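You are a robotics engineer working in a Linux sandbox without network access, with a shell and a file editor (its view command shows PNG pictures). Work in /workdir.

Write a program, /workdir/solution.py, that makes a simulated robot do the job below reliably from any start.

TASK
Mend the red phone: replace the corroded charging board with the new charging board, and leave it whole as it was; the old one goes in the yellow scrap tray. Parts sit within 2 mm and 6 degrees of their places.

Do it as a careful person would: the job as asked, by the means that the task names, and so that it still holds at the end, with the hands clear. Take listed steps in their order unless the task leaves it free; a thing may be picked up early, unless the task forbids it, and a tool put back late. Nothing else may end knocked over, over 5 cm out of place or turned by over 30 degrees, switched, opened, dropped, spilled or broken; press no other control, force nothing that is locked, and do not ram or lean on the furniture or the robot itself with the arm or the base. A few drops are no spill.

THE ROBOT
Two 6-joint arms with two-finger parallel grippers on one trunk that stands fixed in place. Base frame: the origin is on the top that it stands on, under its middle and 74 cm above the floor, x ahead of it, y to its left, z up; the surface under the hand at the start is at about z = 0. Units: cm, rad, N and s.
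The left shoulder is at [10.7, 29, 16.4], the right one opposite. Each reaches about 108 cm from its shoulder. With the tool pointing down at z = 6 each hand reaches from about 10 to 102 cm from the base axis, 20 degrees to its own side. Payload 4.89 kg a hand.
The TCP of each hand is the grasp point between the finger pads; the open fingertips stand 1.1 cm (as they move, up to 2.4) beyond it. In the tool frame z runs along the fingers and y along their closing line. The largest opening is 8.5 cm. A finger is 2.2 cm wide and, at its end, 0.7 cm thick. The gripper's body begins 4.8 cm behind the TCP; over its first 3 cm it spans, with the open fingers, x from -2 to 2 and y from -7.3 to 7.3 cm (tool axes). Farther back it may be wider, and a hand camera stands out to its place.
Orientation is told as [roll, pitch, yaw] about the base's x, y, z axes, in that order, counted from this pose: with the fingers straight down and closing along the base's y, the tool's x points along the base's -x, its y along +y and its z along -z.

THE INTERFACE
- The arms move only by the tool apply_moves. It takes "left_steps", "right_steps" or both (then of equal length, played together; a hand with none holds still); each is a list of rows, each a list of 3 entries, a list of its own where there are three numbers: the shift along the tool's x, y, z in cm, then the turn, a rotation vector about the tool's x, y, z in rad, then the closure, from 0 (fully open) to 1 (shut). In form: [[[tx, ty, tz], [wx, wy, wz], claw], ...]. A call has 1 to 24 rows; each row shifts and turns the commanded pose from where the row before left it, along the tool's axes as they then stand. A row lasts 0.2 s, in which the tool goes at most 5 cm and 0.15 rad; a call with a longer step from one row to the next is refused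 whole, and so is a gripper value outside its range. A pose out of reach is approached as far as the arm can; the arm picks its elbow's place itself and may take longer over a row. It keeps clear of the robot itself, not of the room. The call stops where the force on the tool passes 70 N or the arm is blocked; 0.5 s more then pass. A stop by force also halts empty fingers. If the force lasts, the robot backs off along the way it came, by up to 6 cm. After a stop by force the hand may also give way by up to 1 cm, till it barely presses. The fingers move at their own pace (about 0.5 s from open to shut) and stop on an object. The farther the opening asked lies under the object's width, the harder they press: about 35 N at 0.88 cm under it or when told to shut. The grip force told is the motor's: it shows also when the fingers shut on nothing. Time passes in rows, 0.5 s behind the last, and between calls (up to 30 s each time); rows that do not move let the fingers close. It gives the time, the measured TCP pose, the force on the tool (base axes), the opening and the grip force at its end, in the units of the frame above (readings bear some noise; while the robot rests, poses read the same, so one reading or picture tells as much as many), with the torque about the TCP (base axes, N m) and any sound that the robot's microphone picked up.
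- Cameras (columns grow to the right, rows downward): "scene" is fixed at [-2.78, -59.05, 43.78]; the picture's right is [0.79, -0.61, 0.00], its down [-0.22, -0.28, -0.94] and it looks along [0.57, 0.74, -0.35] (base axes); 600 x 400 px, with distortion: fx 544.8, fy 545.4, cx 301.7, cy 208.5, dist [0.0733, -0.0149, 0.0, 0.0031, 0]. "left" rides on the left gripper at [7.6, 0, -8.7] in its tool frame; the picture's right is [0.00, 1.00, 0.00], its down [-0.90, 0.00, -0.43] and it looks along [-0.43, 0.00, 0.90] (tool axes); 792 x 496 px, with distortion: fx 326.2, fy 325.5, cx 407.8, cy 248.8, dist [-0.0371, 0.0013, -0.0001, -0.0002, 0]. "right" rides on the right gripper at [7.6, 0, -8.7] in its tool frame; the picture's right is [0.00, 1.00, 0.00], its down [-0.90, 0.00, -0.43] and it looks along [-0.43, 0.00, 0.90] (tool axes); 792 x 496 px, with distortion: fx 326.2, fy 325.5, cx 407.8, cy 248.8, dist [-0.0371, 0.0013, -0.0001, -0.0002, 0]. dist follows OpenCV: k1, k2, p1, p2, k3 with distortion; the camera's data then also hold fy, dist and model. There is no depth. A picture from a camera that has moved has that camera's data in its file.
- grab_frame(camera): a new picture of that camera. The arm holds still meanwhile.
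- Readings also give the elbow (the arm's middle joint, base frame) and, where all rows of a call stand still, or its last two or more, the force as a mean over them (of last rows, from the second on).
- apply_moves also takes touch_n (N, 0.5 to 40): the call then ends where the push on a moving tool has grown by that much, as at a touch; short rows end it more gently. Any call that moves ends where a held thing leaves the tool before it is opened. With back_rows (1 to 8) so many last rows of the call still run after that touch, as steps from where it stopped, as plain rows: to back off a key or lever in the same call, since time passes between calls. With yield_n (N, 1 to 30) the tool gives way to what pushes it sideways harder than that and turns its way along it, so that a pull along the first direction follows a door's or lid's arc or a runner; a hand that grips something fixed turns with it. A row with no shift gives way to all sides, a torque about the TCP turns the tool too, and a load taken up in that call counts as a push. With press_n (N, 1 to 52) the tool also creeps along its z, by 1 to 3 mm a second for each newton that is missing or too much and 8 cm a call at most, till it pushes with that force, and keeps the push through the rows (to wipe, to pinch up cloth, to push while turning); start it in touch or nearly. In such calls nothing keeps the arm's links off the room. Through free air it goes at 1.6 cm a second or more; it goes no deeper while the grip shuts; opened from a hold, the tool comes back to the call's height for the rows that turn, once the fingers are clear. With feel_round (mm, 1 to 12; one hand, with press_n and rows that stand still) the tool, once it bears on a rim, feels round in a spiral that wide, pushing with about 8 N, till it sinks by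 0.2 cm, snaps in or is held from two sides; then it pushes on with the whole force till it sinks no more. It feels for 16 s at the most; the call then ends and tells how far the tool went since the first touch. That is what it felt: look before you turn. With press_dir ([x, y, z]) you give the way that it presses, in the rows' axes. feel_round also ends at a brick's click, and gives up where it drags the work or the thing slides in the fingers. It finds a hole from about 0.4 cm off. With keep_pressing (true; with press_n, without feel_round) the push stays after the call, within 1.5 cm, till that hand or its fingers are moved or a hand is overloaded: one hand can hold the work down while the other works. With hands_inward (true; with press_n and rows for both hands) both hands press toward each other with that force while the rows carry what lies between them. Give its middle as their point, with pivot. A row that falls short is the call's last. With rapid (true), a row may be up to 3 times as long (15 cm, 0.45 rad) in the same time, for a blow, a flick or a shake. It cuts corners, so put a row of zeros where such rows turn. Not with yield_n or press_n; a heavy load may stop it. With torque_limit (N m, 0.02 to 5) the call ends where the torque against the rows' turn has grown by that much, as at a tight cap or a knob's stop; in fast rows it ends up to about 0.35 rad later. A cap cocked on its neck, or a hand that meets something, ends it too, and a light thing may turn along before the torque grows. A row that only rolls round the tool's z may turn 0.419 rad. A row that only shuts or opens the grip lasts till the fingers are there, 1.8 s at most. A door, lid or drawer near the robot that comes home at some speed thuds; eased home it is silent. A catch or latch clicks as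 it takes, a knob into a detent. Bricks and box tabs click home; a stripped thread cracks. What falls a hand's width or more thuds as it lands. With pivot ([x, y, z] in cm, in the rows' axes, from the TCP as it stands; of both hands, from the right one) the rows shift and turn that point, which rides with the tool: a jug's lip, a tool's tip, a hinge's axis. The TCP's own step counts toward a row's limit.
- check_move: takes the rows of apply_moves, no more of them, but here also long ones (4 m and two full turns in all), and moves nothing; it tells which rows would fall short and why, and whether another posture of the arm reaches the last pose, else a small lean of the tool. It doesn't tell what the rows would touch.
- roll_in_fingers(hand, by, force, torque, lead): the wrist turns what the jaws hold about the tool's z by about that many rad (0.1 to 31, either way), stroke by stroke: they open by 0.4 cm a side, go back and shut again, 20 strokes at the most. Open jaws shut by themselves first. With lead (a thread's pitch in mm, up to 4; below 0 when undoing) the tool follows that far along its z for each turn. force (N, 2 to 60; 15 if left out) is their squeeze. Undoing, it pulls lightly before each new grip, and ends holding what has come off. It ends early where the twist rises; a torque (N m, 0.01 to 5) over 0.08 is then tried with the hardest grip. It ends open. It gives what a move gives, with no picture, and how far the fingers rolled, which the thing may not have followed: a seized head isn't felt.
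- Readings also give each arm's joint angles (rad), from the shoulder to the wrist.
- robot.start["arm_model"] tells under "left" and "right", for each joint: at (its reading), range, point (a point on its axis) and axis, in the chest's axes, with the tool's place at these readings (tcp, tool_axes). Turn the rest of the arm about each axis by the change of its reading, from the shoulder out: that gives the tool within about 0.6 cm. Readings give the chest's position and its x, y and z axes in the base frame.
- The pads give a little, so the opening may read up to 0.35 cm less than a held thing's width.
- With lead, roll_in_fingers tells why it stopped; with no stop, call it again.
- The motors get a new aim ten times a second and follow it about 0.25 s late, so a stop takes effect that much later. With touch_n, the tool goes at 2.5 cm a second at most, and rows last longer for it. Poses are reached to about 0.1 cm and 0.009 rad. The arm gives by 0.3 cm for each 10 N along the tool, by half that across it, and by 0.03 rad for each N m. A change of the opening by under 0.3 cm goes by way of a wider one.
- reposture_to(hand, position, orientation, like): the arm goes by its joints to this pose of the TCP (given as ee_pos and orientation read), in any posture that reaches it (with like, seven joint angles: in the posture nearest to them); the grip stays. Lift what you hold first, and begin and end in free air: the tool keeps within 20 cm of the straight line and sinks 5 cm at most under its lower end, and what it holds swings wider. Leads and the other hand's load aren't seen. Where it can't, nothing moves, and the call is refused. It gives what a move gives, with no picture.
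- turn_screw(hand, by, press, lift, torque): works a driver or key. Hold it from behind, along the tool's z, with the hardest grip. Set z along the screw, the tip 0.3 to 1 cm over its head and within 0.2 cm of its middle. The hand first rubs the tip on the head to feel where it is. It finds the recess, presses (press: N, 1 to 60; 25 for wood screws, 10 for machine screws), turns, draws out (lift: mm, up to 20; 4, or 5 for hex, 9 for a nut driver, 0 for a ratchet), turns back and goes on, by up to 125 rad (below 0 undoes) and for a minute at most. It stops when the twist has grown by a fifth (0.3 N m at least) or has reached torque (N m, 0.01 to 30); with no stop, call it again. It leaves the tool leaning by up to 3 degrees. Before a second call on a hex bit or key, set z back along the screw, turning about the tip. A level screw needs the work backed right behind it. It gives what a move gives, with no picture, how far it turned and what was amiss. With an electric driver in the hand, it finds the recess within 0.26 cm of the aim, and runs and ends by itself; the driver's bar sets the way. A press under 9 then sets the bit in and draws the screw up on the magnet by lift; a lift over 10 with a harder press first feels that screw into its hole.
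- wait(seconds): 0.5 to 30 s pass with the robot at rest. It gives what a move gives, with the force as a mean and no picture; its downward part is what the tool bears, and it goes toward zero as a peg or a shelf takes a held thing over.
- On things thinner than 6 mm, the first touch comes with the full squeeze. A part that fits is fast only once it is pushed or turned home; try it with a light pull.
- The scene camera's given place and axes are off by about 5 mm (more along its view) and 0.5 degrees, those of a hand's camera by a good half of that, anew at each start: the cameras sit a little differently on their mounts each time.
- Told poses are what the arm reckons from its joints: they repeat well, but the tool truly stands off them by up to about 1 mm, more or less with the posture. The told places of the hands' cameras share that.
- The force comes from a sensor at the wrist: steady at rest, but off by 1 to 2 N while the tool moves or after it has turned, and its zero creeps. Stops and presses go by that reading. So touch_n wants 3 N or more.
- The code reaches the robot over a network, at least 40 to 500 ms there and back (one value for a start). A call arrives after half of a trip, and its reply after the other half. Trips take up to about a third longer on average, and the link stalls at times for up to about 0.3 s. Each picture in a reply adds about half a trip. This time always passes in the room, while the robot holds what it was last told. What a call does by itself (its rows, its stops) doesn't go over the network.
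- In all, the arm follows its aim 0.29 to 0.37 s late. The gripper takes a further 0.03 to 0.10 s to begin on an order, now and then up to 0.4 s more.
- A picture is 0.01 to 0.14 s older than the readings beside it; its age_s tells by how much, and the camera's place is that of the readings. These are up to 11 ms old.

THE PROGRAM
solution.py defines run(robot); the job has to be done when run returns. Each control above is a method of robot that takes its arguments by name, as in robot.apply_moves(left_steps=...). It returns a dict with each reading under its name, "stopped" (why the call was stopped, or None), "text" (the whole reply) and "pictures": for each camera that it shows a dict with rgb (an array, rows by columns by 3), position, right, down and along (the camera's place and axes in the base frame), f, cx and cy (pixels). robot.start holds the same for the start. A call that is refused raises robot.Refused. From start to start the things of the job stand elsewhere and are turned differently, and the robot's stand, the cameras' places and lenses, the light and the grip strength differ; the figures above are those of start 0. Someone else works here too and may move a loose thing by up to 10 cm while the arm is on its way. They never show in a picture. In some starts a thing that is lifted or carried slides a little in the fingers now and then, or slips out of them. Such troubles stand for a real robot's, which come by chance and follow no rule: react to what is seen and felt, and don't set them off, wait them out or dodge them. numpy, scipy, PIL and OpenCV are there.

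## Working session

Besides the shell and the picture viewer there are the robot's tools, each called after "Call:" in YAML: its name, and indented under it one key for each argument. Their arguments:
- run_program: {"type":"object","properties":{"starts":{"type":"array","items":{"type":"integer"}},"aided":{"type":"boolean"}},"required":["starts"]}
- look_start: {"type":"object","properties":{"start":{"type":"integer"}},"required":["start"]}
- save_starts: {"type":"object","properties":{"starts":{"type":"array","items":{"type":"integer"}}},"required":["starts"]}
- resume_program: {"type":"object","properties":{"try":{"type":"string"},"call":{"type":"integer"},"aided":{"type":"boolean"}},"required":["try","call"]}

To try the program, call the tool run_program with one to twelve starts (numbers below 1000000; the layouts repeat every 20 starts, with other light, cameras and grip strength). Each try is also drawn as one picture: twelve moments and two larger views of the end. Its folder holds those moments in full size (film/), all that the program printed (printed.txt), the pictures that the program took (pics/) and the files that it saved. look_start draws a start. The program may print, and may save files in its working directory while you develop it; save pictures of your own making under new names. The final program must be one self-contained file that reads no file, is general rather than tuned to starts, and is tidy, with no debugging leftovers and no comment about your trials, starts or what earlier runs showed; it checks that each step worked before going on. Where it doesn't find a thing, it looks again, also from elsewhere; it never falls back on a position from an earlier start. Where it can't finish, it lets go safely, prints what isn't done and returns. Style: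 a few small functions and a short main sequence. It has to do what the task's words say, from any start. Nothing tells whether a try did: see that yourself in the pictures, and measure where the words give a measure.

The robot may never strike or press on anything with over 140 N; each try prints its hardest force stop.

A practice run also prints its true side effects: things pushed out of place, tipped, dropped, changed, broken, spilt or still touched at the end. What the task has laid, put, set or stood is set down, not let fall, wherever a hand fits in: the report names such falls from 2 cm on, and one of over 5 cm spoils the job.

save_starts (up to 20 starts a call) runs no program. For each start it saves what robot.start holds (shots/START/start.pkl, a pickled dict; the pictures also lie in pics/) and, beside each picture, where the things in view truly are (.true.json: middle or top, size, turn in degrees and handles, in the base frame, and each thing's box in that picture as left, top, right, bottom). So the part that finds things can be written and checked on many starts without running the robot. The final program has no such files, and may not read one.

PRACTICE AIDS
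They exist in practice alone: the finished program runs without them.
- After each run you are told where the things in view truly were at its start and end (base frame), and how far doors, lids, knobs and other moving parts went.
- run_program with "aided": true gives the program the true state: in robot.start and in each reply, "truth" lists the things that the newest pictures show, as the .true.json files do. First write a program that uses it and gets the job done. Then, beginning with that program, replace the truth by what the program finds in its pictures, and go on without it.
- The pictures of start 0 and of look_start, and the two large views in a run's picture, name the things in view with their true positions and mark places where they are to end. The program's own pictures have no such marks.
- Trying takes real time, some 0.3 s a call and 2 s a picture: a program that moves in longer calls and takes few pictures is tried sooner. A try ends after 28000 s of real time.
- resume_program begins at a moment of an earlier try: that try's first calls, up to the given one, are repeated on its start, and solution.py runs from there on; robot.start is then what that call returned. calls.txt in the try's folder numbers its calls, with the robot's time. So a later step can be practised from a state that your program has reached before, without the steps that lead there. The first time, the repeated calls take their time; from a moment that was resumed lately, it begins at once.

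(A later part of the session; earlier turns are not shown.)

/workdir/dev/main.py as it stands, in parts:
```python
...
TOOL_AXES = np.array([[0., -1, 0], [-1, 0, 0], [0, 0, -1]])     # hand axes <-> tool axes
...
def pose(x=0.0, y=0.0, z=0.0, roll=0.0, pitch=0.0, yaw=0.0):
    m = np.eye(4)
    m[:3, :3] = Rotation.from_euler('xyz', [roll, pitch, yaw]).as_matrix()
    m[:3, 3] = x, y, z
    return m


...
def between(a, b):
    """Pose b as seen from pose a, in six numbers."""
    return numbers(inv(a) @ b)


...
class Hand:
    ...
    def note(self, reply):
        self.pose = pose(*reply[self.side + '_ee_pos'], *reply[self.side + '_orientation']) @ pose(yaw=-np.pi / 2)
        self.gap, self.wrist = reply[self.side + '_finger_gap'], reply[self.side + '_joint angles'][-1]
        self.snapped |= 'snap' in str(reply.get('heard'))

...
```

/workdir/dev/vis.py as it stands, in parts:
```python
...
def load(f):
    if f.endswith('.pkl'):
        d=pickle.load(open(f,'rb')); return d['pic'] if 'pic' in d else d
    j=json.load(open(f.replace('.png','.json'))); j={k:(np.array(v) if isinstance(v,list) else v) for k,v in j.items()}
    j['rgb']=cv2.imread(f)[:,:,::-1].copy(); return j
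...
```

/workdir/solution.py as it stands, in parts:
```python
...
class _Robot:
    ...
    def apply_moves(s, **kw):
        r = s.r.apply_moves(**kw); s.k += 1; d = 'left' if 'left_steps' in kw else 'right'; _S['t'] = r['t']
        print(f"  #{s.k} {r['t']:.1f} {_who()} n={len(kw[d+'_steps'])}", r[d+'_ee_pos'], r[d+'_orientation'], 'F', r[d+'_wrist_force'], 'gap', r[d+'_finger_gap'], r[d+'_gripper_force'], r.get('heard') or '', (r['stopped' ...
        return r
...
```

View /workdir/runs/011_start1/film.png

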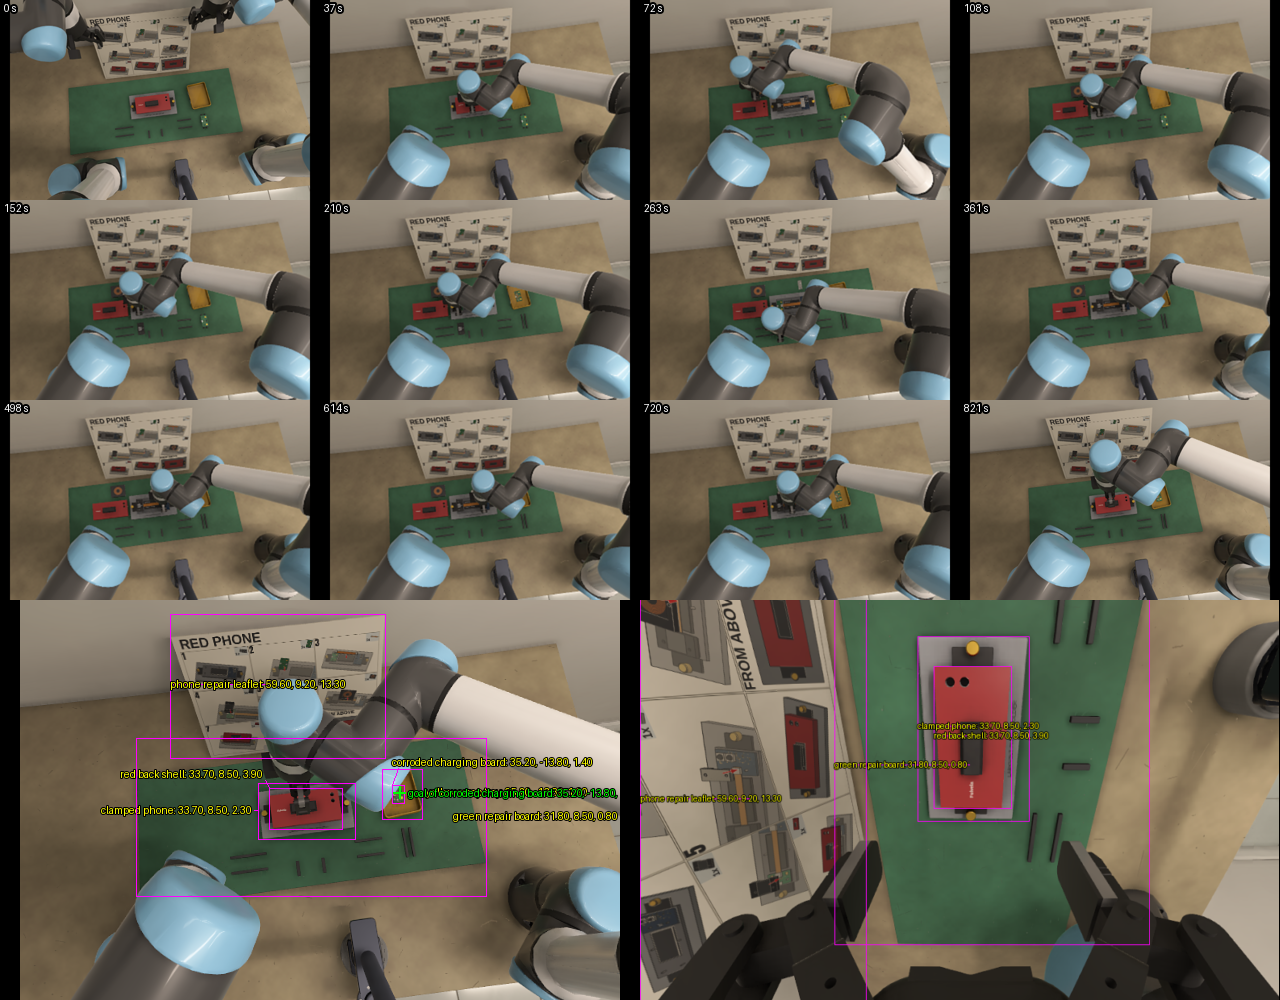

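```bash
cd /workdir; sed -E "s/array\(//g; s/\]\)/]/g; s/ +/ /g" runs/011_start1/printed.txt | cut -c1-215 | sed -n '/== take_out back/,/== take_out conn/p;/== put_in new/,/== put_in speaker/p' | grep -v "locate"; python - <<'E'
import pickle,glob
for s in (1,2):
  print([ (i+1,pickle.load(open(f,'rb'))['truth'].get('clamped phone',{}).get('centre',[0,0])[:2]) for i,f in enumerate(sorted(glob.glob(f'runs/011_start{s}/v*.pkl'))[:50:3])])
E
```

```text
== take_out back shell t=21.0
 #18 23.4 take_out/free_spot/look_at/go n=6 [33.64, 16.44, 31.81] [-0.002, 0.0, 1.568] F [-2.9, -1.4, 2.9] gap 8.51 0.0 
 #20 25.9 take_out/pick/go n=7 [33.85, 8.79, 8.75] [0.0, 0.0, 1.568] F [-2.7, -1.2, 3.4] gap 2.68 0.2 
 FIT v9 back shell take_out/pick/seen_at ([33.813, 8.527, 4.16 , 0. , -0. , -0.002], [0.71], 'hand', [-0.074, -0.326, -4.62 , 0.002, -0.002, 0.003]) ('TRUE', [33.8, 8.5, 3.9], -90.0, 0, [2.5, 5.4] 0.1s
 #22 27.3 take_out/pick/settle/go n=2 [33.76, 8.93, 6.95] [0.0, 0.0, 1.568] F [-2.7, -0.9, 3.5] gap 2.68 0.0 
 #23 28.2 take_out/pick/settle n=1 [33.77, 8.93, 6.95] [0.0, 0.0, 1.568] F [-2.9, -1.0, 3.3] gap 2.68 0.2 
 #24 29.1 take_out/pick/settle n=1 [33.89, 8.92, 7.06] [0.0, 0.0, 1.576] F [-2.7, -1.3, 3.3] gap 2.68 0.0 
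 #25 30.0 take_out/pick/settle n=1 [33.77, 8.95, 6.98] [0.0, 0.0, 1.567] F [-2.9, -0.7, 4.0] gap 2.68 0.1 
 #26 30.9 take_out/pick/settle n=1 [33.78, 8.95, 6.98] [0.0, 0.0, 1.567] F [-2.9, -0.6, 3.7] gap 2.68 0.1 
 #27 31.9 take_out/pick/settle n=1 [33.9, 8.91, 7.07] [0.0, 0.0, 1.567] F [-3.2, -0.9, 3.0] gap 2.68 0.1 
 #28 33.8 take_out/pick/feel_down n=6 [33.79, 8.91, 6.54] [0.0, 0.0, 1.576] F [0.4, -0.2, 1.4] gap 2.68 0.1 
 #29 34.7 take_out/pick n=1 [33.8, 8.92, 6.69] [0.0, 0.0, 1.568] F [0.7, 0.3, 0.0] gap 2.68 0.1 
 FIT v10 back shell take_out/pick/seen_at ([33.791, 8.568, 4.167, 0.001, -0.001, -0. ], [0.69], 'hand', [-0.013, -0.445, -2.551, 0.003, -0.002, 0.004]) ('TRUE', [33.8, 8.5, 3.9], -90.0, 0, [2.5, 5.4] 0.1s
 #31 36.7 take_out/pick/fingers n=3 [33.81, 8.91, 6.71] [0.0, 0.0, 1.568] F [0.5, 0.3, 0.9] gap 2.0 29.9 
 #32 38.2 take_out/pick/rise/go n=4 [33.82, 8.94, 8.71] [0.0, 0.0, 1.568] F [-0.4, -0.3, -0.5] gap 2.0 29.8 pop 
 #33 40.4 take_out/set_down/carry/go n=7 [33.88, 29.24, 8.66] [0.0, 0.0, 1.568] F [-0.1, -0.6, 0.2] gap 2.0 30.5 
 #34 42.5 take_out/set_down n=7 [33.92, 29.29, 5.56] [0.0, 0.0, 1.568] F [0.0, 0.8, -0.3] gap 2.0 29.8 
 #35 44.6 take_out/set_down/feel_down n=10 [33.82, 29.21, 5.08] [0.0, 0.007, 1.559] F [0.2, -0.7, -0.2] gap 2.0 29.8 row 8 (right hand): the force on the tool changed by as much as 
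 #36 45.7 take_out/set_down/release/fingers n=1 [33.82, 29.21, 5.07] [0.0, 0.009, 1.557] F [0.3, 0.1, -0.3] gap 2.68 0.0 
 #37 47.0 take_out/set_down/release/rise/go n=3 [33.82, 29.19, 8.37] [0.0, 0.007, 1.557] F [0.2, 0.1, -0.6] gap 2.68 0.1 
== take_out coil t=47.0
 #38 48.9 take_out/free_spot/look_at/go n=6 [33.92, 16.69, 31.76] [0.0, -0.002, 1.567] F [-0.5, -0.2, -0.4] gap 8.51 0.0 
 #40 51.4 take_out/pick/go n=8 [33.73, 8.94, 6.79] [0.0, 0.0, 1.574] F [0.3, 0.1, 0.8] gap 6.45 0.2 
 FIT v12 coil take_out/pick/seen_at ([33.803, 8.989, 3.753, 0.001, -0. , -0.002], [0.77], 'hand', [ 0.049, -0.035, -3.011, 0.003, -0.002, -0.006]) ('TRUE', [33.8, 8.9, 3.3], -90.0, 0, [2.8, 3.8] 0.2s
 #42 52.7 take_out/pick/settle/go n=1 [33.84, 9.05, 5.86] [0.0, 0.0, 1.566] F [0.3, -0.2, 0.0] gap 6.45 0.0 
 #43 53.6 take_out/pick/settle n=1 [33.81, 8.95, 5.86] [0.0, 0.0, 1.567] F [0.6, 0.2, 0.3] gap 6.45 0.0 
 #44 54.5 take_out/pick/settle n=1 [33.8, 8.95, 5.86] [0.0, 0.0, 1.567] F [0.6, 0.3, 0.3] gap 6.45 0.0 
 #45 55.4 take_out/pick/settle n=1 [33.82, 9.04, 5.87] [0.0, 0.0, 1.567] F [0.7, 0.2, 0.8] gap 6.45 0.1 
 #46 56.3 take_out/pick/settle n=1 [33.82, 8.94, 5.87] [0.0, 0.0, 1.576] F [-0.3, -0.2, 0.4] gap 6.45 0.0 
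 #47 57.2 take_out/pick/settle n=1 [33.81, 9.02, 5.84] [0.0, 0.0, 1.567] F [-0.1, -0.1, -0.2] gap 6.45 0.1 
 #48 60.4 take_out/pick/feel_down n=12 [33.83, 8.98, 4.62] [0.0, 0.0, 1.567] F [0.3, 1.5, 1.8] gap 6.45 0.3 
 #49 61.3 take_out/pick n=1 [33.73, 8.97, 4.8] [0.0, 0.0, 1.576] F [0.1, 0.2, 0.1] gap 6.45 0.0 
 FIT v13 coil take_out/pick/seen_at ([33.829, 8.999, 3.761, 0.002, -0. , 0.001], [0.77], 'hand', [ 0.049, -0.072, -1.023, 0.004, -0.002, -0.003]) ('TRUE', [33.8, 8.9, 3.3], -90.0, 0, [2.8, 3.8] 0.1s
 #51 63.1 take_out/pick/fingers n=3 [33.8, 8.98, 4.85] [-0.002, 0.0, 1.574] F [0.2, -0.4, 0.7] gap 5.72 31.0 
 #52 64.6 take_out/pick/rise/go n=4 [33.77, 8.96, 6.53] [-0.002, 0.0, 1.574] F [0.0, -0.2, -0.6] gap 5.72 30.7 pop 
 #53 66.7 take_out/set_down/carry/go n=7 [42.79, 24.61, 6.55] [0.0, -0.003, 1.568] F [-0.3, -0.3, 0.1] gap 5.72 31.0 
 #54 68.8 take_out/set_down n=7 [42.85, 24.65, 3.53] [0.0, 0.003, 1.574] F [-0.2, 0.8, -0.3] gap 5.72 31.0 
 #55 71.1 take_out/set_down/feel_down n=11 [42.8, 24.56, 2.82] [-0.002, 0.002, 1.574] F [-0.1, -0.1, 1.0] gap 5.72 31.3 row 8 (right hand): the force on the tool changed by as much as 
 #56 72.2 take_out/set_down/release/fingers n=1 [42.8, 24.56, 2.82] [-0.002, 0.002, 1.574] F [0.0, -0.3, 0.4] gap 6.45 0.0 
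 #57 73.9 take_out/set_down/release/rise/go n=5 [42.81, 24.58, 7.78] [-0.002, 0.002, 1.572] F [0.1, -0.5, -0.4] gap 6.45 0.0 
== take_out connector cover t=73.9
== put_in new board t=175.0
 #144 193.0 put_in/pick/go n=3 [22.89, -14.42, 6.73] [0.002, -0.005, 1.571] F [-0.2, -0.1, -1.0] gap 5.92 0.0 
 FIT v33 new board put_in/pick/seen_at ([ 22.819, -14.452, 1.884, 0.001, -0. , 0. ], [0.76], 'hand', [-0.101, -0.148, -4.817, -0.002, -0.004, 0.001]) ('TRUE', [22.8, -14.5, 1.7], -90.0, 0, [1.5, 1.9] 0.2s
 #146 194.4 put_in/pick/settle/go n=2 [22.81, -14.45, 4.09] [-0.005, 0.0, 1.571] F [0.3, -0.5, -0.3] gap 5.92 0.2 
 #147 196.7 put_in/pick/feel_down n=8 [22.79, -14.46, 3.42] [-0.003, 0.0, 1.571] F [-0.1, -0.3, 0.5] gap 5.92 0.2 row 8 (right hand): the force on the tool changed by as much as 
 #148 197.6 put_in/pick n=1 [22.81, -14.46, 3.63] [0.004, -0.002, 1.571] F [-0.2, 0.3, -0.4] gap 5.92 0.0 
 FIT v34 new board put_in/pick/seen_at ([ 22.818, -14.438, 1.914, 0.001, -0. , -0.001], [0.68], 'hand', [-0.021, -0.085, -1.726, 0.002, -0.006, -0.001]) ('TRUE', [22.8, -14.5, 1.7], -90.0, 0, [1.5, 1.9] 0.1s
 #150 199.3 put_in/pick/fingers n=3 [22.8, -14.46, 3.62] [0.004, -0.002, 1.571] F [-0.1, 0.5, -0.5] gap 5.19 32.5 
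 #151 201.2 put_in/pick/rise/go n=6 [22.85, -14.48, 6.52] [0.004, -0.002, 1.571] F [-0.3, 0.2, -0.6] gap 5.19 32.0 
 #152 204.2 put_in/carry/go n=11 [33.67, 14.73, 6.52] [0.005, 0.0, 1.562] F [-1.1, 0.1, -0.3] gap 5.19 32.3 
 FIT v35 new board put_in/measure_hold ([33.666, 14.745, 4.792, 0.017, 0.002, -0.01 ], [0.7], 'hand', [-0.019, -0.072, -1.738, 0.018, -0.004, -0.001]) ('TRUE', [33.6, 14.7, 4.6], -90.0, 0, [4.4, 4.8] 0.4s
 #154 205.6 put_in/lower_into_seat/settle/go n=1 [33.76, 14.73, 6.19] [-0.002, 0.019, 1.562] F [-0.7, -0.3, -0.4] gap 5.19 32.8 
 #155 206.5 put_in/lower_into_seat/settle n=1 [33.7, 14.85, 6.21] [0.009, 0.016, 1.562] F [-0.6, -0.1, -0.6] gap 5.19 32.4 
 #156 207.4 put_in/lower_into_seat/settle n=1 [33.7, 14.75, 6.21] [0.009, 0.016, 1.562] F [-0.5, -0.2, -0.5] gap 5.19 32.4 
 #157 208.3 put_in/lower_into_seat/settle n=1 [33.69, 14.75, 6.21] [0.0, 0.018, 1.562] F [-0.6, 0.0, -0.4] gap 5.19 32.9 
 #158 209.3 put_in/lower_into_seat/settle n=1 [33.68, 14.84, 6.19] [0.0, 0.018, 1.562] F [-0.5, 0.0, -0.6] gap 5.19 33.1 
 #159 210.2 put_in/lower_into_seat/settle n=1 [33.71, 14.83, 6.3] [0.009, 0.015, 1.562] F [-0.9, 0.3, -0.7] gap 5.19 32.2 
 #160 213.8 put_in/lower_into_seat/feel_down n=16 [33.74, 14.73, 4.98] [0.0, 0.018, 1.562] F [0.1, 0.1, 1.5] gap 5.19 32.8 row 15 (right hand): the force on the tool changed by as much as
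 #161 215.3 put_in/lower_into_seat/press n=4 [33.74, 14.73, 4.95] [0.004, 0.014, 1.564] F [-1.3, -3.0, 12.2] gap 5.19 33.1 
 #162 216.9 put_in/release/fingers n=1 [33.74, 14.73, 4.96] [0.004, 0.012, 1.562] F [0.5, 0.5, 0.2] gap 5.87 0.0 
 #163 218.2 put_in/release/rise/go n=3 [33.71, 14.77, 7.37] [0.004, 0.014, 1.562] F [0.0, 0.0, 0.3] gap 5.87 0.1 
 #164 219.7 put_in/press_home/go n=1 [33.61, 14.77, 7.58] [-0.007, 0.005, 1.562] F [0.3, 0.1, 0.2] gap 0.0 26.8 
 #165 220.8 put_in/press_home/go n=2 [33.71, 14.66, 6.34] [0.002, -0.003, 1.562] F [1.0, 0.5, 0.8] gap 0.0 26.5 
 #166 223.6 put_in/press_home/feel_down n=10 [33.68, 14.65, 5.62] [0.002, -0.003, 1.562] F [-0.8, -0.1, 0.6] gap 0.0 23.1 row 10 (right hand): the force on the tool changed by as much as
 #167 225.1 put_in/press_home/press n=4 [33.68, 14.66, 5.61] [0.0, -0.005, 1.564] F [-2.8, -3.5, 12.2] gap 0.0 23.0 
 #168 226.4 put_in/press_home/rise/go n=3 [33.7, 14.64, 7.84] [0.0, -0.005, 1.562] F [-0.7, -0.4, -1.4] gap 0.0 26.1 
 #169 227.3 put_in/is_seated/go n=1 [33.72, 14.66, 7.39] [0.002, 0.001, 1.557] F [-0.1, -0.4, 0.1] gap 8.47 0.0 
 FIT v36 new board put_in/is_seated ([33.734, 14.73 , 3.19 , 0.014, 0.001, -0.008], [0.82], 'hand', [ 0.007, 0.009, -4.174, 0.018, -0.003, 0.006]) ('TRUE', [33.7, 14.7, 3.0], -90.0, 0, [2.8, 3.2] 0.2s
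== put_in flex strip t=227.3
 #171 229.7 put_in/pick/go n=3 [42.13, 16.36, 7.16] [0.002, 0.003, 1.567] F [-0.4, -0.2, -1.1] gap 2.05 0.0 
 FIT v37 flex strip put_in/pick/seen_at ([42.143, 11.461, 1.548, 0. , 0. , 0.001], [0.94], 'hand', [ 0.005, -4.962, -5.636, 0.006, -0.004, 0.005]) ('TRUE', [42.1, 11.4, 1.2], -90.0, 0, [0.8, 1.5] 0.1s
 #173 231.1 put_in/pick/settle/go n=2 [42.15, 16.29, 4.27] [0.0, -0.005, 1.576] F [-0.5, -0.4, -0.1] gap 2.05 0.0 
 #174 232.0 put_in/pick/settle n=1 [42.14, 16.28, 4.29] [0.0, -0.005, 1.576] F [-0.2, -0.5, 0.0] gap 2.05 0.1 
 #175 232.9 put_in/pick/settle n=1 [42.14, 16.29, 4.29] [0.002, 0.004, 1.567] F [-0.1, -0.3, -0.4] gap 2.05 0.0 
 #176 233.8 put_in/pick/settle n=1 [42.13, 16.3, 4.28] [-0.007, 0.005, 1.576] F [-0.1, -0.7, -0.7] gap 2.05 0.1 
 #177 234.7 put_in/pick/settle n=1 [42.13, 16.29, 4.28] [0.0, -0.005, 1.576] F [0.4, -0.7, -0.3] gap 2.05 0.0 
 #178 235.6 put_in/pick/settle n=1 [42.17, 16.36, 4.28] [0.0, -0.005, 1.568] F [-0.7, -0.7, -0.6] gap 2.05 0.0 
 #179 238.2 put_in/pick/feel_down n=9 [42.14, 16.25, 3.34] [0.002, 0.003, 1.567] F [0.4, 0.5, -0.1] gap 2.05 0.1 
 #180 239.1 put_in/pick n=1 [42.17, 16.36, 3.63] [0.002, 0.003, 1.576] F [-0.1, -0.5, -0.4] gap 2.05 0.1 
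 FIT v38 flex strip put_in/pick/seen_at ([42.159, 11.469, 1.557, 0. , 0. , 0.002], [0.89], 'hand', [-0.053, -4.972, -2.109, 0.006, -0.003, -0.004]) ('TRUE', [42.1, 11.4, 1.2], -90.0, 0, [0.8, 1.5] 0.1s
 #182 240.9 put_in/pick/fingers n=3 [42.17, 16.36, 3.63] [0.002, 0.003, 1.576] F [-0.1, 0.0, -0.7] gap 1.28 28.5 
 #183 243.2 put_in/pick/rise/go n=8 [42.11, 16.29, 7.26] [0.002, 0.003, 1.576] F [-0.3, -0.6, -0.9] gap 1.28 28.5 
 #184 244.5 put_in/carry/go n=3 [33.71, 13.76, 7.33] [0.0, 0.002, 1.567] F [0.0, -0.2, 0.1] gap 1.28 28.4 
 FIT v39 flex strip put_in/measure_hold ([33.671, 8.846, 5.27 , 0.005, 0.001, -0.008], [0.89], 'hand', [-0.033, -5.008, -2.061, 0.008, -0. , -0.004]) ('TRUE', [33.7, 8.8, 4.9], -90.0, 0, [4.5, 5.3] 0.4s
 #186 246.0 put_in/lower_into_seat/settle/go n=1 [33.63, 13.9, 6.24] [0.0, 0.002, 1.567] F [0.0, 0.2, 0.0] gap 1.28 28.2 
 #187 246.9 put_in/lower_into_seat/settle n=1 [33.73, 13.88, 6.24] [0.002, 0.01, 1.567] F [0.0, 0.2, -0.2] gap 1.28 27.3 
 #188 247.8 put_in/lower_into_seat/settle n=1 [33.62, 13.91, 6.34] [0.002, 0.01, 1.567] F [0.5, 0.0, -0.4] gap 1.28 27.8 
 #189 248.8 put_in/lower_into_seat/settle n=1 [33.64, 13.92, 6.33] [0.002, 0.01, 1.567] F [0.3, 0.0, -0.3] gap 1.28 28.5 
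 #190 249.7 put_in/lower_into_seat/settle n=1 [33.74, 13.9, 6.2] [0.002, 0.01, 1.567] F [0.2, 0.1, 0.2] gap 1.28 28.3 
 #191 250.6 put_in/lower_into_seat/settle n=1 [33.64, 13.91, 6.32] [-0.007, 0.003, 1.567] F [-0.5, -0.2, -0.4] gap 1.28 28.4 
 #192 253.2 put_in/lower_into_seat/feel_down n=9 [33.68, 13.86, 5.69] [0.0, 0.007, 1.566] F [0.3, 0.2, 0.7] gap 1.28 28.1 snap row 9 (right hand): the force on the tool changed by as much as 
 #193 254.7 put_in/lower_into_seat/press n=4 [33.69, 13.86, 5.68] [0.0, 0.009, 1.564] F [-2.1, -3.1, 12.1] gap 1.28 28.7 
 #194 256.2 put_in/release/fingers n=1 [33.68, 13.86, 5.67] [0.0, 0.007, 1.564] F [-0.3, 0.3, 0.2] gap 2.0 0.0 
 #195 257.7 put_in/release/rise/go n=3 [33.66, 13.84, 7.89] [0.0, 0.007, 1.564] F [0.9, 0.2, -0.4] gap 2.0 0.1 
 #196 259.2 put_in/is_seated/go n=1 [33.67, 13.72, 7.87] [-0.002, -0.001, 1.564] F [-0.2, 0.1, 0.0] gap 8.51 0.0 
 FIT v40 flex strip put_in/is_seated ([33.632, 8.891, 3.628, 0.005, 0. , -0.006], [0.93], 'hand', [-0.03 , -4.912, -4.251, 0.005, -0.001, 0. ]) ('TRUE', [33.6, 8.8, 3.3], -90.0, 0, [2.9, 3.7] 0.1s
== put_in speaker t=259.2
[(1, [33.8, 8.5]), (2, [33.8, 8.5]), (3, [33.8, 8.5]), (4, [33.8, 8.5]), (5, [33.8, 8.5]), (6, [33.8, 8.5]), (7, [33.6, 8.5]), (8, [33.6, 8.5]), (9, [33.6, 8.5]), (10, [33.6, 8.5]), (11, [33.6, 8.5]), (12, [33.6, 8.5]), (13, [33.6, 8.5]), (14, [33.6, 8.5]), (15, [33.6, 8.5]), (16, [33.6, 8.5]), (17, [33.6, 8.5])]
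[(1, [38.8, 18.5]), (2, [38.8, 18.5]), (3, [38.8, 18.5]), (4, [38.8, 18.5]), (5, [38.8, 18.5]), (6, [38.8, 18.5]), (7, [38.9, 18.5]), (8, [38.9, 18.5]), (9, [38.9, 18.5]), (10, [38.9, 18.5]), (11, [38.9, 18.5]), (12, [38.9, 18.5]), (13, [38.9, 18.5]), (14, [38.9, 18.5]), (15, [38.9, 18.5]), (16, [38.9, 18.5]), (17, [38.9, 18.5])]
```

```bash
cd /workdir; cat > dev/e9.py <<'E'
def run(robot):
    import pickle
    hand = Hand(robot, 'right'); log=[]
    cmd=[hand.pose.copy()]
    def step(d,n=1,tag='',**kw):
        rows=[[(TOOL_AXES @ np.array(d[:3])/n).tolist(), (TOOL_AXES @ np.array(d[3:])/n).tolist(), 0.0]]*n
        r=robot.apply_moves(right_steps=rows,**kw); hand.note(r)
        for i in range(n):
            m=np.eye(4); m[:3,3]=np.array(d[:3])/n; m[:3,:3]=Rotation.from_rotvec(np.array(d[3:])/n).as_matrix(); cmd[0]=cmd[0]@m
        print(tag,d,'err',np.round(between(cmd[0],hand.pose),3).tolist(),r['right_joint angles'],r['right_wrist_force'])
    step([0,0,0,0,0,np.pi/2],12)
    step(list(np.round(between(cmd[0],pose(36,10,12))[:3],2))+[0,0,0],8)
    for d in ([0.03,0,0],[-0.03,0,0],[0,0.03,0],[0,-0.03,0]):
        for k in range(5): step(d+[0,0,0])
    for k in range(3): step([0,0,-0.3,0,0,0],3,'down')
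    step([0,0,0.9,0,0,0],2,'up')
    for k in range(3): step([0,0,-0.3,0,0,0],3,'down',touch_n=5)
    for ax in (3,4,5):
        for s in (1,1,1,-1,-1,-1):
            d=[0]*6; d[ax]=0.002*s; step(d)
    step([0]*6,3,'rest')
E
cat dev/main.py dev/e9.py > solution.py
```

```text
(no output)
```

Call:
run_program:
  starts: [1]
  aided: true

```text
start 1: the program ran to its end; ended at 51 s after 48 calls; force stops 0; side effects: none; picture: runs/012_start1/film.png
truly, at the start (base frame, cm): new charging board middle [22.8, -14.5, 1.7], turned -90.0 degrees; red back shell middle [33.8, 8.5, 3.9], turned -90.0 degrees; fix scrap top [35.2, -13.8, 1.2], turned -175.0 degrees; phone repair leaflet middle [59.6, 9.2, 13.3], turned -91.0 degrees; yellow scrap tray middle [35.2, -13.8, 1.9], turned -175.0 degrees; clamped phone middle [33.8, 8.5, 2.3], turned -90.0 degrees; green repair board middle [31.8, 8.5, 0.8], turned -90.0 degrees
truly, at the end (base frame, cm): new charging board middle [22.8, -14.5, 1.7], turned -90.0 degrees; red back shell middle [33.8, 8.5, 3.9], turned -90.0 degrees; fix scrap top [35.2, -13.8, 1.2], turned -175.0 degrees; clamped phone middle [33.8, 8.5, 2.3], turned -90.0 degrees; green repair board middle [31.8, 8.5, 0.8], turned -90.0 degrees; phone repair leaflet middle [59.6, 9.2, 13.3], turned -91.0 degrees; yellow scrap tray middle [35.2, -13.8, 1.9], turned -175.0 degrees
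 0] err [-0.01, 0.02, 0.01, 0.0, 0.002, 0.0] [0.822, 0.367, 0.0, 1.763, 2.129, 1.567, -0.75] [0.5, 0.3, 0.0]
 [0, 0, 0, 0.002, 0, 0] err [-0.01, 0.02, -0.0, -0.002, 0.002, 0.0] [0.822, 0.367, 0.0, 1.763, 2.129, 1.567, -0.75] [0.6, 0.3, 0.0]
 [0, 0, 0, 0.002, 0, 0] err [-0.01, 0.02, -0.0, -0.004, 0.002, 0.0] [0.822, 0.367, 0.0, 1.763, 2.129, 1.567, -0.75] [0.8, 0.2, 0.6]
 [0, 0, 0, -0.002, 0, 0] err [-0.01, 0.02, -0.0, -0.002, 0.002, 0.0] [0.822, 0.367, 0.0, 1.763, 2.129, 1.567, -0.75] [0.6, 0.2, 0.0]
 [0, 0, 0, -0.002, 0, 0] err [-0.01, 0.02, -0.0, 0.0, 0.002, 0.0] [0.822, 0.367, 0.0, 1.763, 2.129, 1.567, -0.75] [0.4, 0.1, 0.0]
 [0, 0, 0, -0.002, 0, 0] err [-0.01, 0.02, -0.0, 0.002, 0.002, 0.0] [0.822, 0.367, 0.0, 1.763, 2.129, 1.567, -0.75] [0.1, 0.3, 0.1]
 [0, 0, 0, 0, 0.002, 0] err [-0.01, 0.02, -0.0, 0.002, -0.0, 0.0] [0.822, 0.367, 0.0, 1.763, 2.129, 1.567, -0.75] [0.2, 0.4, -0.3]
 [0, 0, 0, 0, 0.002, 0] err [-0.01, 0.02, -0.0, 0.002, -0.002, 0.0] [0.822, 0.367, 0.0, 1.763, 2.129, 1.567, -0.75] [0.3, 0.3, -0.1]
 [0, 0, 0, 0, 0.002, 0] err [-0.01, 0.02, -0.0, 0.002, -0.004, 0.0] [0.822, 0.367, 0.0, 1.763, 2.129, 1.567, -0.75] [0.3, 0.2, 0.3]
 [0, 0, 0, 0, -0.002, 0] err [-0.01, 0.02, -0.0, 0.002, -0.002, 0.0] [0.822, 0.367, 0.0, 1.763, 2.129, 1.567, -0.75] [0.5, 0.2, 0.4]
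 [0, 0, 0, 0, -0.002, 0] err [-0.01, 0.02, -0.0, 0.002, -0.0, 0.0] [0.822, 0.367, 0.0, 1.763, 2.129, 1.567, -0.75] [0.3, 0.3, -0.1]
 [0, 0, 0, 0, -0.002, 0] err [-0.01, 0.02, -0.0, 0.002, 0.002, 0.0] [0.822, 0.367, 0.0, 1.763, 2.129, 1.567, -0.75] [0.6, 0.1, 0.0]
 [0, 0, 0, 0, 0, 0.002] err [-0.01, 0.02, -0.0, 0.002, 0.002, -0.002] [0.822, 0.367, 0.0, 1.763, 2.129, 1.567, -0.75] [0.3, -0.1, 0.0]
 [0, 0, 0, 0, 0, 0.002] err [-0.01, 0.02, -0.0, 0.002, 0.002, -0.004] [0.822, 0.367, 0.0, 1.763, 2.129, 1.567, -0.75] [0.1, 0.3, -0.1]
 [0, 0, 0, 0, 0, 0.002] err [-0.01, 0.02, -0.0, 0.002, 0.002, -0.006] [0.822, 0.367, 0.0, 1.763, 2.129, 1.567, -0.75] [1.0, -0.1, 0.0]
 [0, 0, 0, 0, 0, -0.002] err [-0.01, 0.02, -0.0, 0.002, 0.002, -0.004] [0.822, 0.367, 0.0, 1.763, 2.129, 1.567, -0.75] [0.6, 0.0, 0.1]
 [0, 0, 0, 0, 0, -0.002] err [-0.01, 0.02, -0.0, 0.002, 0.002, -0.002] [0.822, 0.367, 0.0, 1.763, 2.129, 1.567, -0.75] [0.4, 0.1, 0.1]
 [0, 0, 0, 0, 0, -0.002] err [-0.01, 0.02, -0.0, 0.002, 0.002, 0.0] [0.822, 0.367, 0.0, 1.763, 2.129, 1.567, -0.75] [0.6, 0.3, 0.4]
rest [0, 0, 0, 0, 0, 0] err [-0.01, 0.02, -0.0, 0.002, 0.002, 0.0] [0.822, 0.367, 0.0, 1.763, 2.129, 1.567, -0.75] [0.3, 0.1, -0.1]
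```

```bash
cd /workdir; cat runs/012_start1/printed.txt
```

```text
 [0, 0, 0, 0, 0, 1.5707963267948966] err [0.03, 0.0, 0.02, 0.002, 0.002, 0.001] [0.265, 0.108, 0.0, 1.571, 1.679, 1.569, -1.307] [-3.0, -1.5, 3.0]
 [np.float64(-18.09), np.float64(24.92), np.float64(-18.16), 0, 0, 0] err [-0.06, 0.04, -0.03, -0.002, 0.002, 0.0] [0.824, 0.358, 0.0, 1.751, 2.105, 1.571, -0.747] [-2.6, -1.6, 3.2]
 [0.03, 0, 0, 0, 0, 0] err [-0.05, 0.04, 0.01, 0.002, 0.002, 0.0] [0.822, 0.356, 0.0, 1.751, 2.108, 1.567, -0.749] [-2.8, -1.4, 3.2]
 [0.03, 0, 0, 0, 0, 0] err [0.03, 0.02, 0.02, 0.002, 0.002, 0.0] [0.82, 0.356, 0.0, 1.751, 2.107, 1.567, -0.75] [-2.9, -1.5, 3.2]
 [0.03, 0, 0, 0, 0, 0] err [-0.0, 0.02, 0.02, 0.002, 0.002, 0.0] [0.82, 0.356, 0.0, 1.751, 2.107, 1.567, -0.75] [-2.9, -1.2, 3.2]
 [0.03, 0, 0, 0, 0, 0] err [-0.03, 0.02, 0.02, 0.002, 0.002, 0.0] [0.82, 0.356, 0.0, 1.751, 2.107, 1.567, -0.75] [-3.5, -1.5, 2.9]
 [0.03, 0, 0, 0, 0, 0] err [0.02, 0.01, 0.01, 0.002, 0.002, 0.0] [0.819, 0.358, 0.0, 1.749, 2.107, 1.567, -0.752] [-3.5, -1.5, 3.0]
 [-0.03, 0, 0, 0, 0, 0] err [0.04, 0.01, -0.0, 0.002, 0.002, 0.0] [0.819, 0.358, 0.0, 1.749, 2.107, 1.567, -0.752] [-3.3, -1.3, 3.0]
 [-0.03, 0, 0, 0, 0, 0] err [-0.02, 0.04, -0.0, 0.002, 0.002, 0.0] [0.82, 0.356, 0.0, 1.751, 2.108, 1.567, -0.75] [-3.1, -1.3, 3.0]
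 [-0.03, 0, 0, 0, 0, 0] err [0.01, 0.04, -0.0, 0.002, 0.002, 0.0] [0.82, 0.356, 0.0, 1.751, 2.108, 1.567, -0.75] [-3.1, -1.2, 3.1]
 [-0.03, 0, 0, 0, 0, 0] err [0.04, 0.04, -0.0, 0.002, 0.002, 0.0] [0.82, 0.356, 0.0, 1.751, 2.108, 1.567, -0.75] [-2.8, -1.5, 3.0]
 [-0.03, 0, 0, 0, 0, 0] err [-0.02, 0.03, -0.01, 0.002, 0.002, 0.0] [0.822, 0.356, 0.0, 1.752, 2.108, 1.567, -0.749] [-2.9, -1.4, 3.0]
 [0, 0.03, 0, 0, 0, 0] err [-0.02, -0.01, -0.01, 0.002, 0.002, 0.0] [0.822, 0.356, 0.0, 1.752, 2.108, 1.567, -0.749] [-3.2, -1.0, 3.1]
 [0, 0.03, 0, 0, 0, 0] err [-0.02, -0.04, -0.01, 0.002, 0.002, 0.0] [0.822, 0.356, 0.0, 1.752, 2.108, 1.567, -0.749] [-3.3, -1.1, 3.1]
 [0, 0.03, 0, 0, 0, 0] err [-0.01, 0.05, -0.0, 0.002, 0.002, 0.0] [0.824, 0.358, 0.0, 1.749, 2.107, 1.567, -0.749] [-2.6, -1.1, 3.6]
 [0, 0.03, 0, 0, 0, 0] err [-0.01, 0.02, -0.0, 0.002, 0.002, 0.0] [0.824, 0.358, 0.0, 1.749, 2.107, 1.567, -0.749] [-3.2, -1.2, 3.7]
 [0, 0.03, 0, 0, 0, 0] err [-0.01, -0.01, -0.0, 0.002, 0.002, 0.0] [0.824, 0.358, 0.0, 1.749, 2.107, 1.567, -0.749] [-3.3, -1.2, 3.5]
 [0, -0.03, 0, 0, 0, 0] err [-0.01, 0.02, -0.0, 0.002, 0.002, 0.0] [0.824, 0.358, 0.0, 1.749, 2.107, 1.567, -0.749] [-3.1, -0.8, 3.7]
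 [0, -0.03, 0, 0, 0, 0] err [-0.01, 0.05, -0.0, 0.002, 0.002, 0.0] [0.824, 0.358, 0.0, 1.749, 2.107, 1.567, -0.749] [-3.3, -1.3, 3.8]
 [0, -0.03, 0, 0, 0, 0] err [-0.01, 0.08, -0.0, 0.002, 0.002, 0.0] [0.824, 0.358, 0.0, 1.749, 2.107, 1.567, -0.749] [-3.2, -0.9, 3.7]
 [0, -0.03, 0, 0, 0, 0] err [-0.04, 0.0, -0.02, 0.002, 0.002, 0.0] [0.822, 0.356, 0.0, 1.752, 2.108, 1.567, -0.749] [-2.8, -1.0, 3.7]
 [0, -0.03, 0, 0, 0, 0] err [-0.04, 0.03, -0.02, 0.002, 0.002, 0.0] [0.822, 0.356, 0.0, 1.752, 2.108, 1.567, -0.749] [-3.1, -0.7, 3.7]
down [0, 0, -0.3, 0, 0, 0] err [-0.02, 0.05, -0.02, 0.002, 0.002, 0.0] [0.822, 0.36, 0.0, 1.756, 2.115, 1.567, -0.749] [-3.0, -1.4, 3.1]
down [0, 0, -0.3, 0, 0, 0] err [-0.03, 0.06, -0.03, 0.002, 0.002, 0.0] [0.822, 0.365, 0.0, 1.758, 2.122, 1.567, -0.749] [-3.3, -1.0, 3.2]
down [0, 0, -0.3, 0, 0, 0] err [-0.04, 0.06, -0.05, 0.002, 0.002, 0.0] [0.822, 0.368, 0.0, 1.761, 2.131, 1.567, -0.749] [-3.2, -1.6, 3.3]
up [0, 0, 0.9, 0, 0, 0] err [-0.05, 0.06, -0.04, 0.002, 0.002, 0.0] [0.822, 0.356, 0.0, 1.752, 2.108, 1.567, -0.749] [-3.1, -0.6, 2.7]
down [0, 0, -0.3, 0, 0, 0] err [-0.05, 0.07, 0.06, 0.002, 0.002, 0.0] [0.822, 0.36, 0.0, 1.754, 2.114, 1.567, -0.749] [0.0, 0.6, 0.4]
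down [0, 0, -0.3, 0, 0, 0] err [-0.02, 0.01, 0.02, 0.002, 0.002, 0.0] [0.822, 0.363, 0.0, 1.759, 2.122, 1.567, -0.75] [-0.2, -0.6, 0.5]
down [0, 0, -0.3, 0, 0, 0] err [-0.01, 0.02, -0.01, 0.002, 0.002, 0.0] [0.822, 0.367, 0.0, 1.763, 2.129, 1.567, -0.75] [0.3, 0.1, -0.5]
 [0, 0, 0, 0.002, 0, 0] err [-0.01, 0.02, 0.01, 0.0, 0.002, 0.0] [0.822, 0.367, 0.0, 1.763, 2.129, 1.567, -0.75] [0.5, 0.3, 0.0]
 [0, 0, 0, 0.002, 0, 0] err [-0.01, 0.02, -0.0, -0.002, 0.002, 0.0] [0.822, 0.367, 0.0, 1.763, 2.129, 1.567, -0.75] [0.6, 0.3, 0.0]
 [0, 0, 0, 0.002, 0, 0] err [-0.01, 0.02, -0.0, -0.004, 0.002, 0.0] [0.822, 0.367, 0.0, 1.763, 2.129, 1.567, -0.75] [0.8, 0.2, 0.6]
 [0, 0, 0, -0.002, 0, 0] err [-0.01, 0.02, -0.0, -0.002, 0.002, 0.0] [0.822, 0.367, 0.0, 1.763, 2.129, 1.567, -0.75] [0.6, 0.2, 0.0]
 [0, 0, 0, -0.002, 0, 0] err [-0.01, 0.02, -0.0, 0.0, 0.002, 0.0] [0.822, 0.367, 0.0, 1.763, 2.129, 1.567, -0.75] [0.4, 0.1, 0.0]
 [0, 0, 0, -0.002, 0, 0] err [-0.01, 0.02, -0.0, 0.002, 0.002, 0.0] [0.822, 0.367, 0.0, 1.763, 2.129, 1.567, -0.75] [0.1, 0.3, 0.1]
 [0, 0, 0, 0, 0.002, 0] err [-0.01, 0.02, -0.0, 0.002, -0.0, 0.0] [0.822, 0.367, 0.0, 1.763, 2.129, 1.567, -0.75] [0.2, 0.4, -0.3]
 [0, 0, 0, 0, 0.002, 0] err [-0.01, 0.02, -0.0, 0.002, -0.002, 0.0] [0.822, 0.367, 0.0, 1.763, 2.129, 1.567, -0.75] [0.3, 0.3, -0.1]
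 [0, 0, 0, 0, 0.002, 0] err [-0.01, 0.02, -0.0, 0.002, -0.004, 0.0] [0.822, 0.367, 0.0, 1.763, 2.129, 1.567, -0.75] [0.3, 0.2, 0.3]
 [0, 0, 0, 0, -0.002, 0] err [-0.01, 0.02, -0.0, 0.002, -0.002, 0.0] [0.822, 0.367, 0.0, 1.763, 2.129, 1.567, -0.75] [0.5, 0.2, 0.4]
 [0, 0, 0, 0, -0.002, 0] err [-0.01, 0.02, -0.0, 0.002, -0.0, 0.0] [0.822, 0.367, 0.0, 1.763, 2.129, 1.567, -0.75] [0.3, 0.3, -0.1]
 [0, 0, 0, 0, -0.002, 0] err [-0.01, 0.02, -0.0, 0.002, 0.002, 0.0] [0.822, 0.367, 0.0, 1.763, 2.129, 1.567, -0.75] [0.6, 0.1, 0.0]
 [0, 0, 0, 0, 0, 0.002] err [-0.01, 0.02, -0.0, 0.002, 0.002, -0.002] [0.822, 0.367, 0.0, 1.763, 2.129, 1.567, -0.75] [0.3, -0.1, 0.0]
 [0, 0, 0, 0, 0, 0.002] err [-0.01, 0.02, -0.0, 0.002, 0.002, -0.004] [0.822, 0.367, 0.0, 1.763, 2.129, 1.567, -0.75] [0.1, 0.3, -0.1]
 [0, 0, 0, 0, 0, 0.002] err [-0.01, 0.02, -0.0, 0.002, 0.002, -0.006] [0.822, 0.367, 0.0, 1.763, 2.129, 1.567, -0.75] [1.0, -0.1, 0.0]
 [0, 0, 0, 0, 0, -0.002] err [-0.01, 0.02, -0.0, 0.002, 0.002, -0.004] [0.822, 0.367, 0.0, 1.763, 2.129, 1.567, -0.75] [0.6, 0.0, 0.1]
 [0, 0, 0, 0, 0, -0.002] err [-0.01, 0.02, -0.0, 0.002, 0.002, -0.002] [0.822, 0.367, 0.0, 1.763, 2.129, 1.567, -0.75] [0.4, 0.1, 0.1]
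 [0, 0, 0, 0, 0, -0.002] err [-0.01, 0.02, -0.0, 0.002, 0.002, 0.0] [0.822, 0.367, 0.0, 1.763, 2.129, 1.567, -0.75] [0.6, 0.3, 0.4]
rest [0, 0, 0, 0, 0, 0] err [-0.01, 0.02, -0.0, 0.002, 0.002, 0.0] [0.822, 0.367, 0.0, 1.763, 2.129, 1.567, -0.75] [0.3, 0.1, -0.1]
```

```bash
cd /workdir; grep -h "snap\|pop" runs/011_start2/printed.txt | cut -c1-60,100-170; python - <<'E'
import pickle,cv2,numpy as np
ims=[cv2.imdecode(pickle.load(open(f'runs/011_start{s}/v{n:03d}.pkl','rb'))['pic']['rgb'],1)[:,:,::-1] for s,n in((1,29),(1,22),(2,28),(2,27))]
cv2.imwrite('dev/o.png',np.vstack([np.hstack(ims[:2]),np.hstack(ims[2:])]))
E
grep -A12 "== take_out speaker" runs/011_start1/printed.txt | cut -c1-170 | tail -0; sed -n '/== take_out conn/,/== take_out flex/p' runs/011_start1/printed.txt | grep -v settle | sed -E "s/array\(//g; s/\]\)/]/g; s/ +/ /g" | cut -c1-200
```

```text
  #28 44.0 take_out/pick/rise/go n=5 [38.9, 18.86, 8.65] [0. gap 1.99 41.3 pop 
  #48 78.5 take_out/pick/rise/go n=4 [38.88, 18.94, 6.6] [0.5.71 41.7 pop 
  #65 108.9 take_out/pick/rise/go n=3 [38.79, 13.99, 6.71] [1] gap 4.41 42.1 pop 
  #85 143.6 take_out/pick/rise/go n=3 [38.97, 24.64, 6.43] [gap 5.6 42.2 pop 
  #102 173.6 take_out/pick/rise/go n=4 [38.91, 23.68, 7.26] ] gap 1.29 36.3 pop 
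  #176 306.1 put_in/lower_into_seat/feel_down n=9 [38.98, 23, -0.8, 0.1] gap 1.29 38.2 snap row 9 (right hand): the force on the to
  #178 309.9 put_in/release/fingers n=1 [38.98, 23.71, 5.66]0.7] gap 1.99 0.0 pop 
  #198 342.4 put_in/lower_into_seat/feel_down n=12 [38.93, 2.2, 1.3, -1.5] gap 5.6 42.2 snap row 12 (right hand): the force on the 
  #221 379.4 put_in/lower_into_seat/feel_down n=11 [38.92, 1, 1.1, 0.7] gap 4.41 42.8 snap row 11 (right hand): the force on the to
  #244 411.9 put_in/pick/fingers n=3 [38.95, 13.96, 5.4] [0..41 42.9 pop 
  #256 433.8 put_in/press_home/feel_down n=10 [38.85, 13.82, 0.2, 0.9] gap 0.0 34.9 snap row 10 (right hand): the force on the tool
  #278 471.5 put_in/lower_into_seat/feel_down n=16 [38.88, 1, -2.0, -2.6] gap 5.71 42.4 snap row 16 (right hand): the force on the 
  #304 513.1 put_in/lower_into_seat/feel_down n=18 [38.9, 180.5, 0.1, -0.1] gap 1.99 42.5 snap row 18 (right hand): the force on th
  #325 543.6 put_in/pick/rise/go n=5 [38.87, 18.77, 8.68] [-] gap 1.99 41.2 pop 
  #332 555.6 put_in/lower_into_seat/press n=4 [38.9, 18.81, .5, 11.5] gap 1.99 41.3 snap 
  #355 589.1 put_in/pick/rise/go n=5 [38.89, 18.79, 8.69] [-4] gap 1.99 40.4 pop 
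  #360 598.4 put_in/lower_into_seat/feel_down n=18 [38.88, 1-0.2, -4.6, -1.3] gap 1.99 40.5 snap row 18 (right hand): the force on 
  #379 625.8 put_in/pick/rise/go n=5 [39.02, 18.82, 8.65] [0p 1.99 40.0 pop 
  #388 640.1 put_in/lower_into_seat/feel_down n=18 [38.93, 1 -2.2, -0.9] gap 1.99 39.7 snap row 18 (right hand): the force on the t
== take_out connector cover t=73.9
 #58 76.2 take_out/free_spot/look_at/go n=7 [33.69, 11.55, 31.7] [0.0, -0.004, 1.566] F [-0.3, -0.1, -0.1] gap 8.51 0.0 
 #60 78.7 take_out/pick/go n=8 [33.77, 4.05, 7.36] [0.002, -0.004, 1.566] F [0.6, 0.3, -0.1] gap 5.13 0.1 
 FIT v15 connector cover take_out/pick/seen_at ([33.781, 3.842, 3.891, 0. , 0. , -0.004], [0.9], 'hand', [-0. , -0.282, -3.422, -0.002, -0.002, 0.002]) ('TRUE', [33.8, 3.8, 3.6], -90.0, 0, [3.2, 3.9] 
 #64 83.7 take_out/pick/feel_down n=11 [33.82, 4.06, 5.3] [-0.003, 0.0, 1.572] F [0.2, -0.7, 2.7] gap 5.17 1.0 
 #65 84.6 take_out/pick n=1 [33.81, 4.06, 5.3] [-0.002, 0.0, 1.564] F [0.3, -0.2, 0.3] gap 5.13 0.3 
 FIT v16 connector cover take_out/pick/seen_at ([33.817, 3.872, 3.874, 0.001, -0. , -0.001], [0.92], 'hand', [-0.036, -0.275, -1.42 , 0.003, 0. , 0.005]) ('TRUE', [33.8, 3.8, 3.6], -90.0, 0, [3.2, 3.9
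 #67 86.8 take_out/pick/fingers n=3 [33.78, 4.07, 5.42] [0.0, 0.0, 1.566] F [0.3, -0.6, 2.6] gap 4.4 31.5 
 #68 88.2 take_out/pick/rise/go n=3 [33.8, 4.04, 6.66] [0.0, 0.0, 1.566] F [0.5, -0.2, -1.1] gap 4.4 31.0 pop 
 #69 89.7 take_out/set_down/carry/go n=4 [43.39, 3.98, 6.66] [0.0, 0.0, 1.566] F [0.6, -0.1, -0.7] gap 4.4 31.3 
 #70 91.8 take_out/set_down n=7 [43.4, 4.08, 3.71] [0.0, 0.0, 1.566] F [-0.2, 0.8, 0.9] gap 4.4 31.1 
 #71 94.2 take_out/set_down/feel_down n=11 [43.41, 4.07, 3.02] [0.0, 0.0, 1.566] F [-0.5, -0.7, 0.0] gap 4.4 31.4 row 9 (right hand): the force on the tool changed by as much as 
 #72 95.3 take_out/set_down/release/fingers n=1 [43.41, 4.07, 3.02] [0.0, 0.0, 1.566] F [0.2, -0.1, -1.0] gap 5.17 0.1 
 #73 97.0 take_out/set_down/release/rise/go n=5 [43.34, 4.08, 8.06] [-0.002, 0.0, 1.566] F [0.1, -0.7, -1.2] gap 5.17 0.1 
== take_out speaker t=97.0
 #74 99.3 take_out/free_spot/look_at/go n=7 [33.81, 22.4, 31.79] [-0.002, 0.0, 1.566] F [0.6, -0.4, -1.2] gap 8.51 0.1 
 #76 101.7 take_out/pick/go n=8 [33.84, 14.68, 7.11] [0.0, 0.0, 1.566] F [0.4, -0.3, -0.7] gap 6.31 0.1 
 FIT v18 speaker take_out/pick/seen_at ([33.679, 14.647, 3.836, 0. , -0. , -0.008], [0.81], 'hand', [-0.193, -0.109, -3.234, 0.002, -0.001, -0.002]) ('TRUE', [33.7, 14.6, 3.6], -90.0, 0, [3.2, 3.9] 0.
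 #84 110.3 take_out/pick/feel_down n=10 [33.73, 14.61, 4.82] [0.007, -0.002, 1.555] F [-0.1, 0.4, 0.3] gap 6.31 0.0 
 #85 111.2 take_out/pick n=1 [33.65, 14.61, 5.18] [-0.002, 0.0, 1.566] F [0.0, -0.4, -0.3] gap 6.31 0.2 
 FIT v19 speaker take_out/pick/seen_at ([33.667, 14.647, 3.87 , 0.001, 0. , -0.01 ], [0.63], 'hand', [ 0.018, -0.059, -1.321, 0.002, -0.001, -0.004]) ('TRUE', [33.7, 14.6, 3.6], -90.0, 0, [3.2, 3.9] 0
 #87 113.0 take_out/pick/fingers n=3 [33.67, 14.61, 5.22] [-0.004, 0.0, 1.564] F [0.1, -0.2, 0.0] gap 5.61 31.3 
 #88 114.3 take_out/pick/rise/go n=3 [33.67, 14.65, 6.51] [-0.002, 0.0, 1.564] F [-0.4, -0.3, -0.2] gap 5.61 31.9 pop 
 #89 115.8 take_out/set_down/carry/go n=4 [23.13, 15.57, 6.42] [-0.002, 0.0, 1.572] F [0.0, 0.7, -0.5] gap 5.61 31.2 
 #90 117.7 take_out/set_down n=6 [23.14, 15.59, 3.47] [-0.01, 0.002, 1.573] F [-0.2, -0.2, 0.9] gap 5.61 31.2 
 #91 120.3 take_out/set_down/feel_down n=11 [23.13, 15.58, 2.84] [0.0, 0.0, 1.573] F [0.0, 0.1, 0.3] gap 5.61 31.4 row 10 (right hand): the force on the tool changed by as much as
 #92 121.8 take_out/set_down/release/fingers n=1 [23.13, 15.57, 2.84] [0.0, 0.0, 1.573] F [0.0, -0.3, 0.2] gap 6.31 0.0 
 #93 123.5 take_out/set_down/release/rise/go n=5 [23.15, 15.55, 7.77] [0.0, 0.0, 1.573] F [0.0, -0.1, -1.3] gap 6.36 0.1 
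== take_out flex strip t=123.5
```

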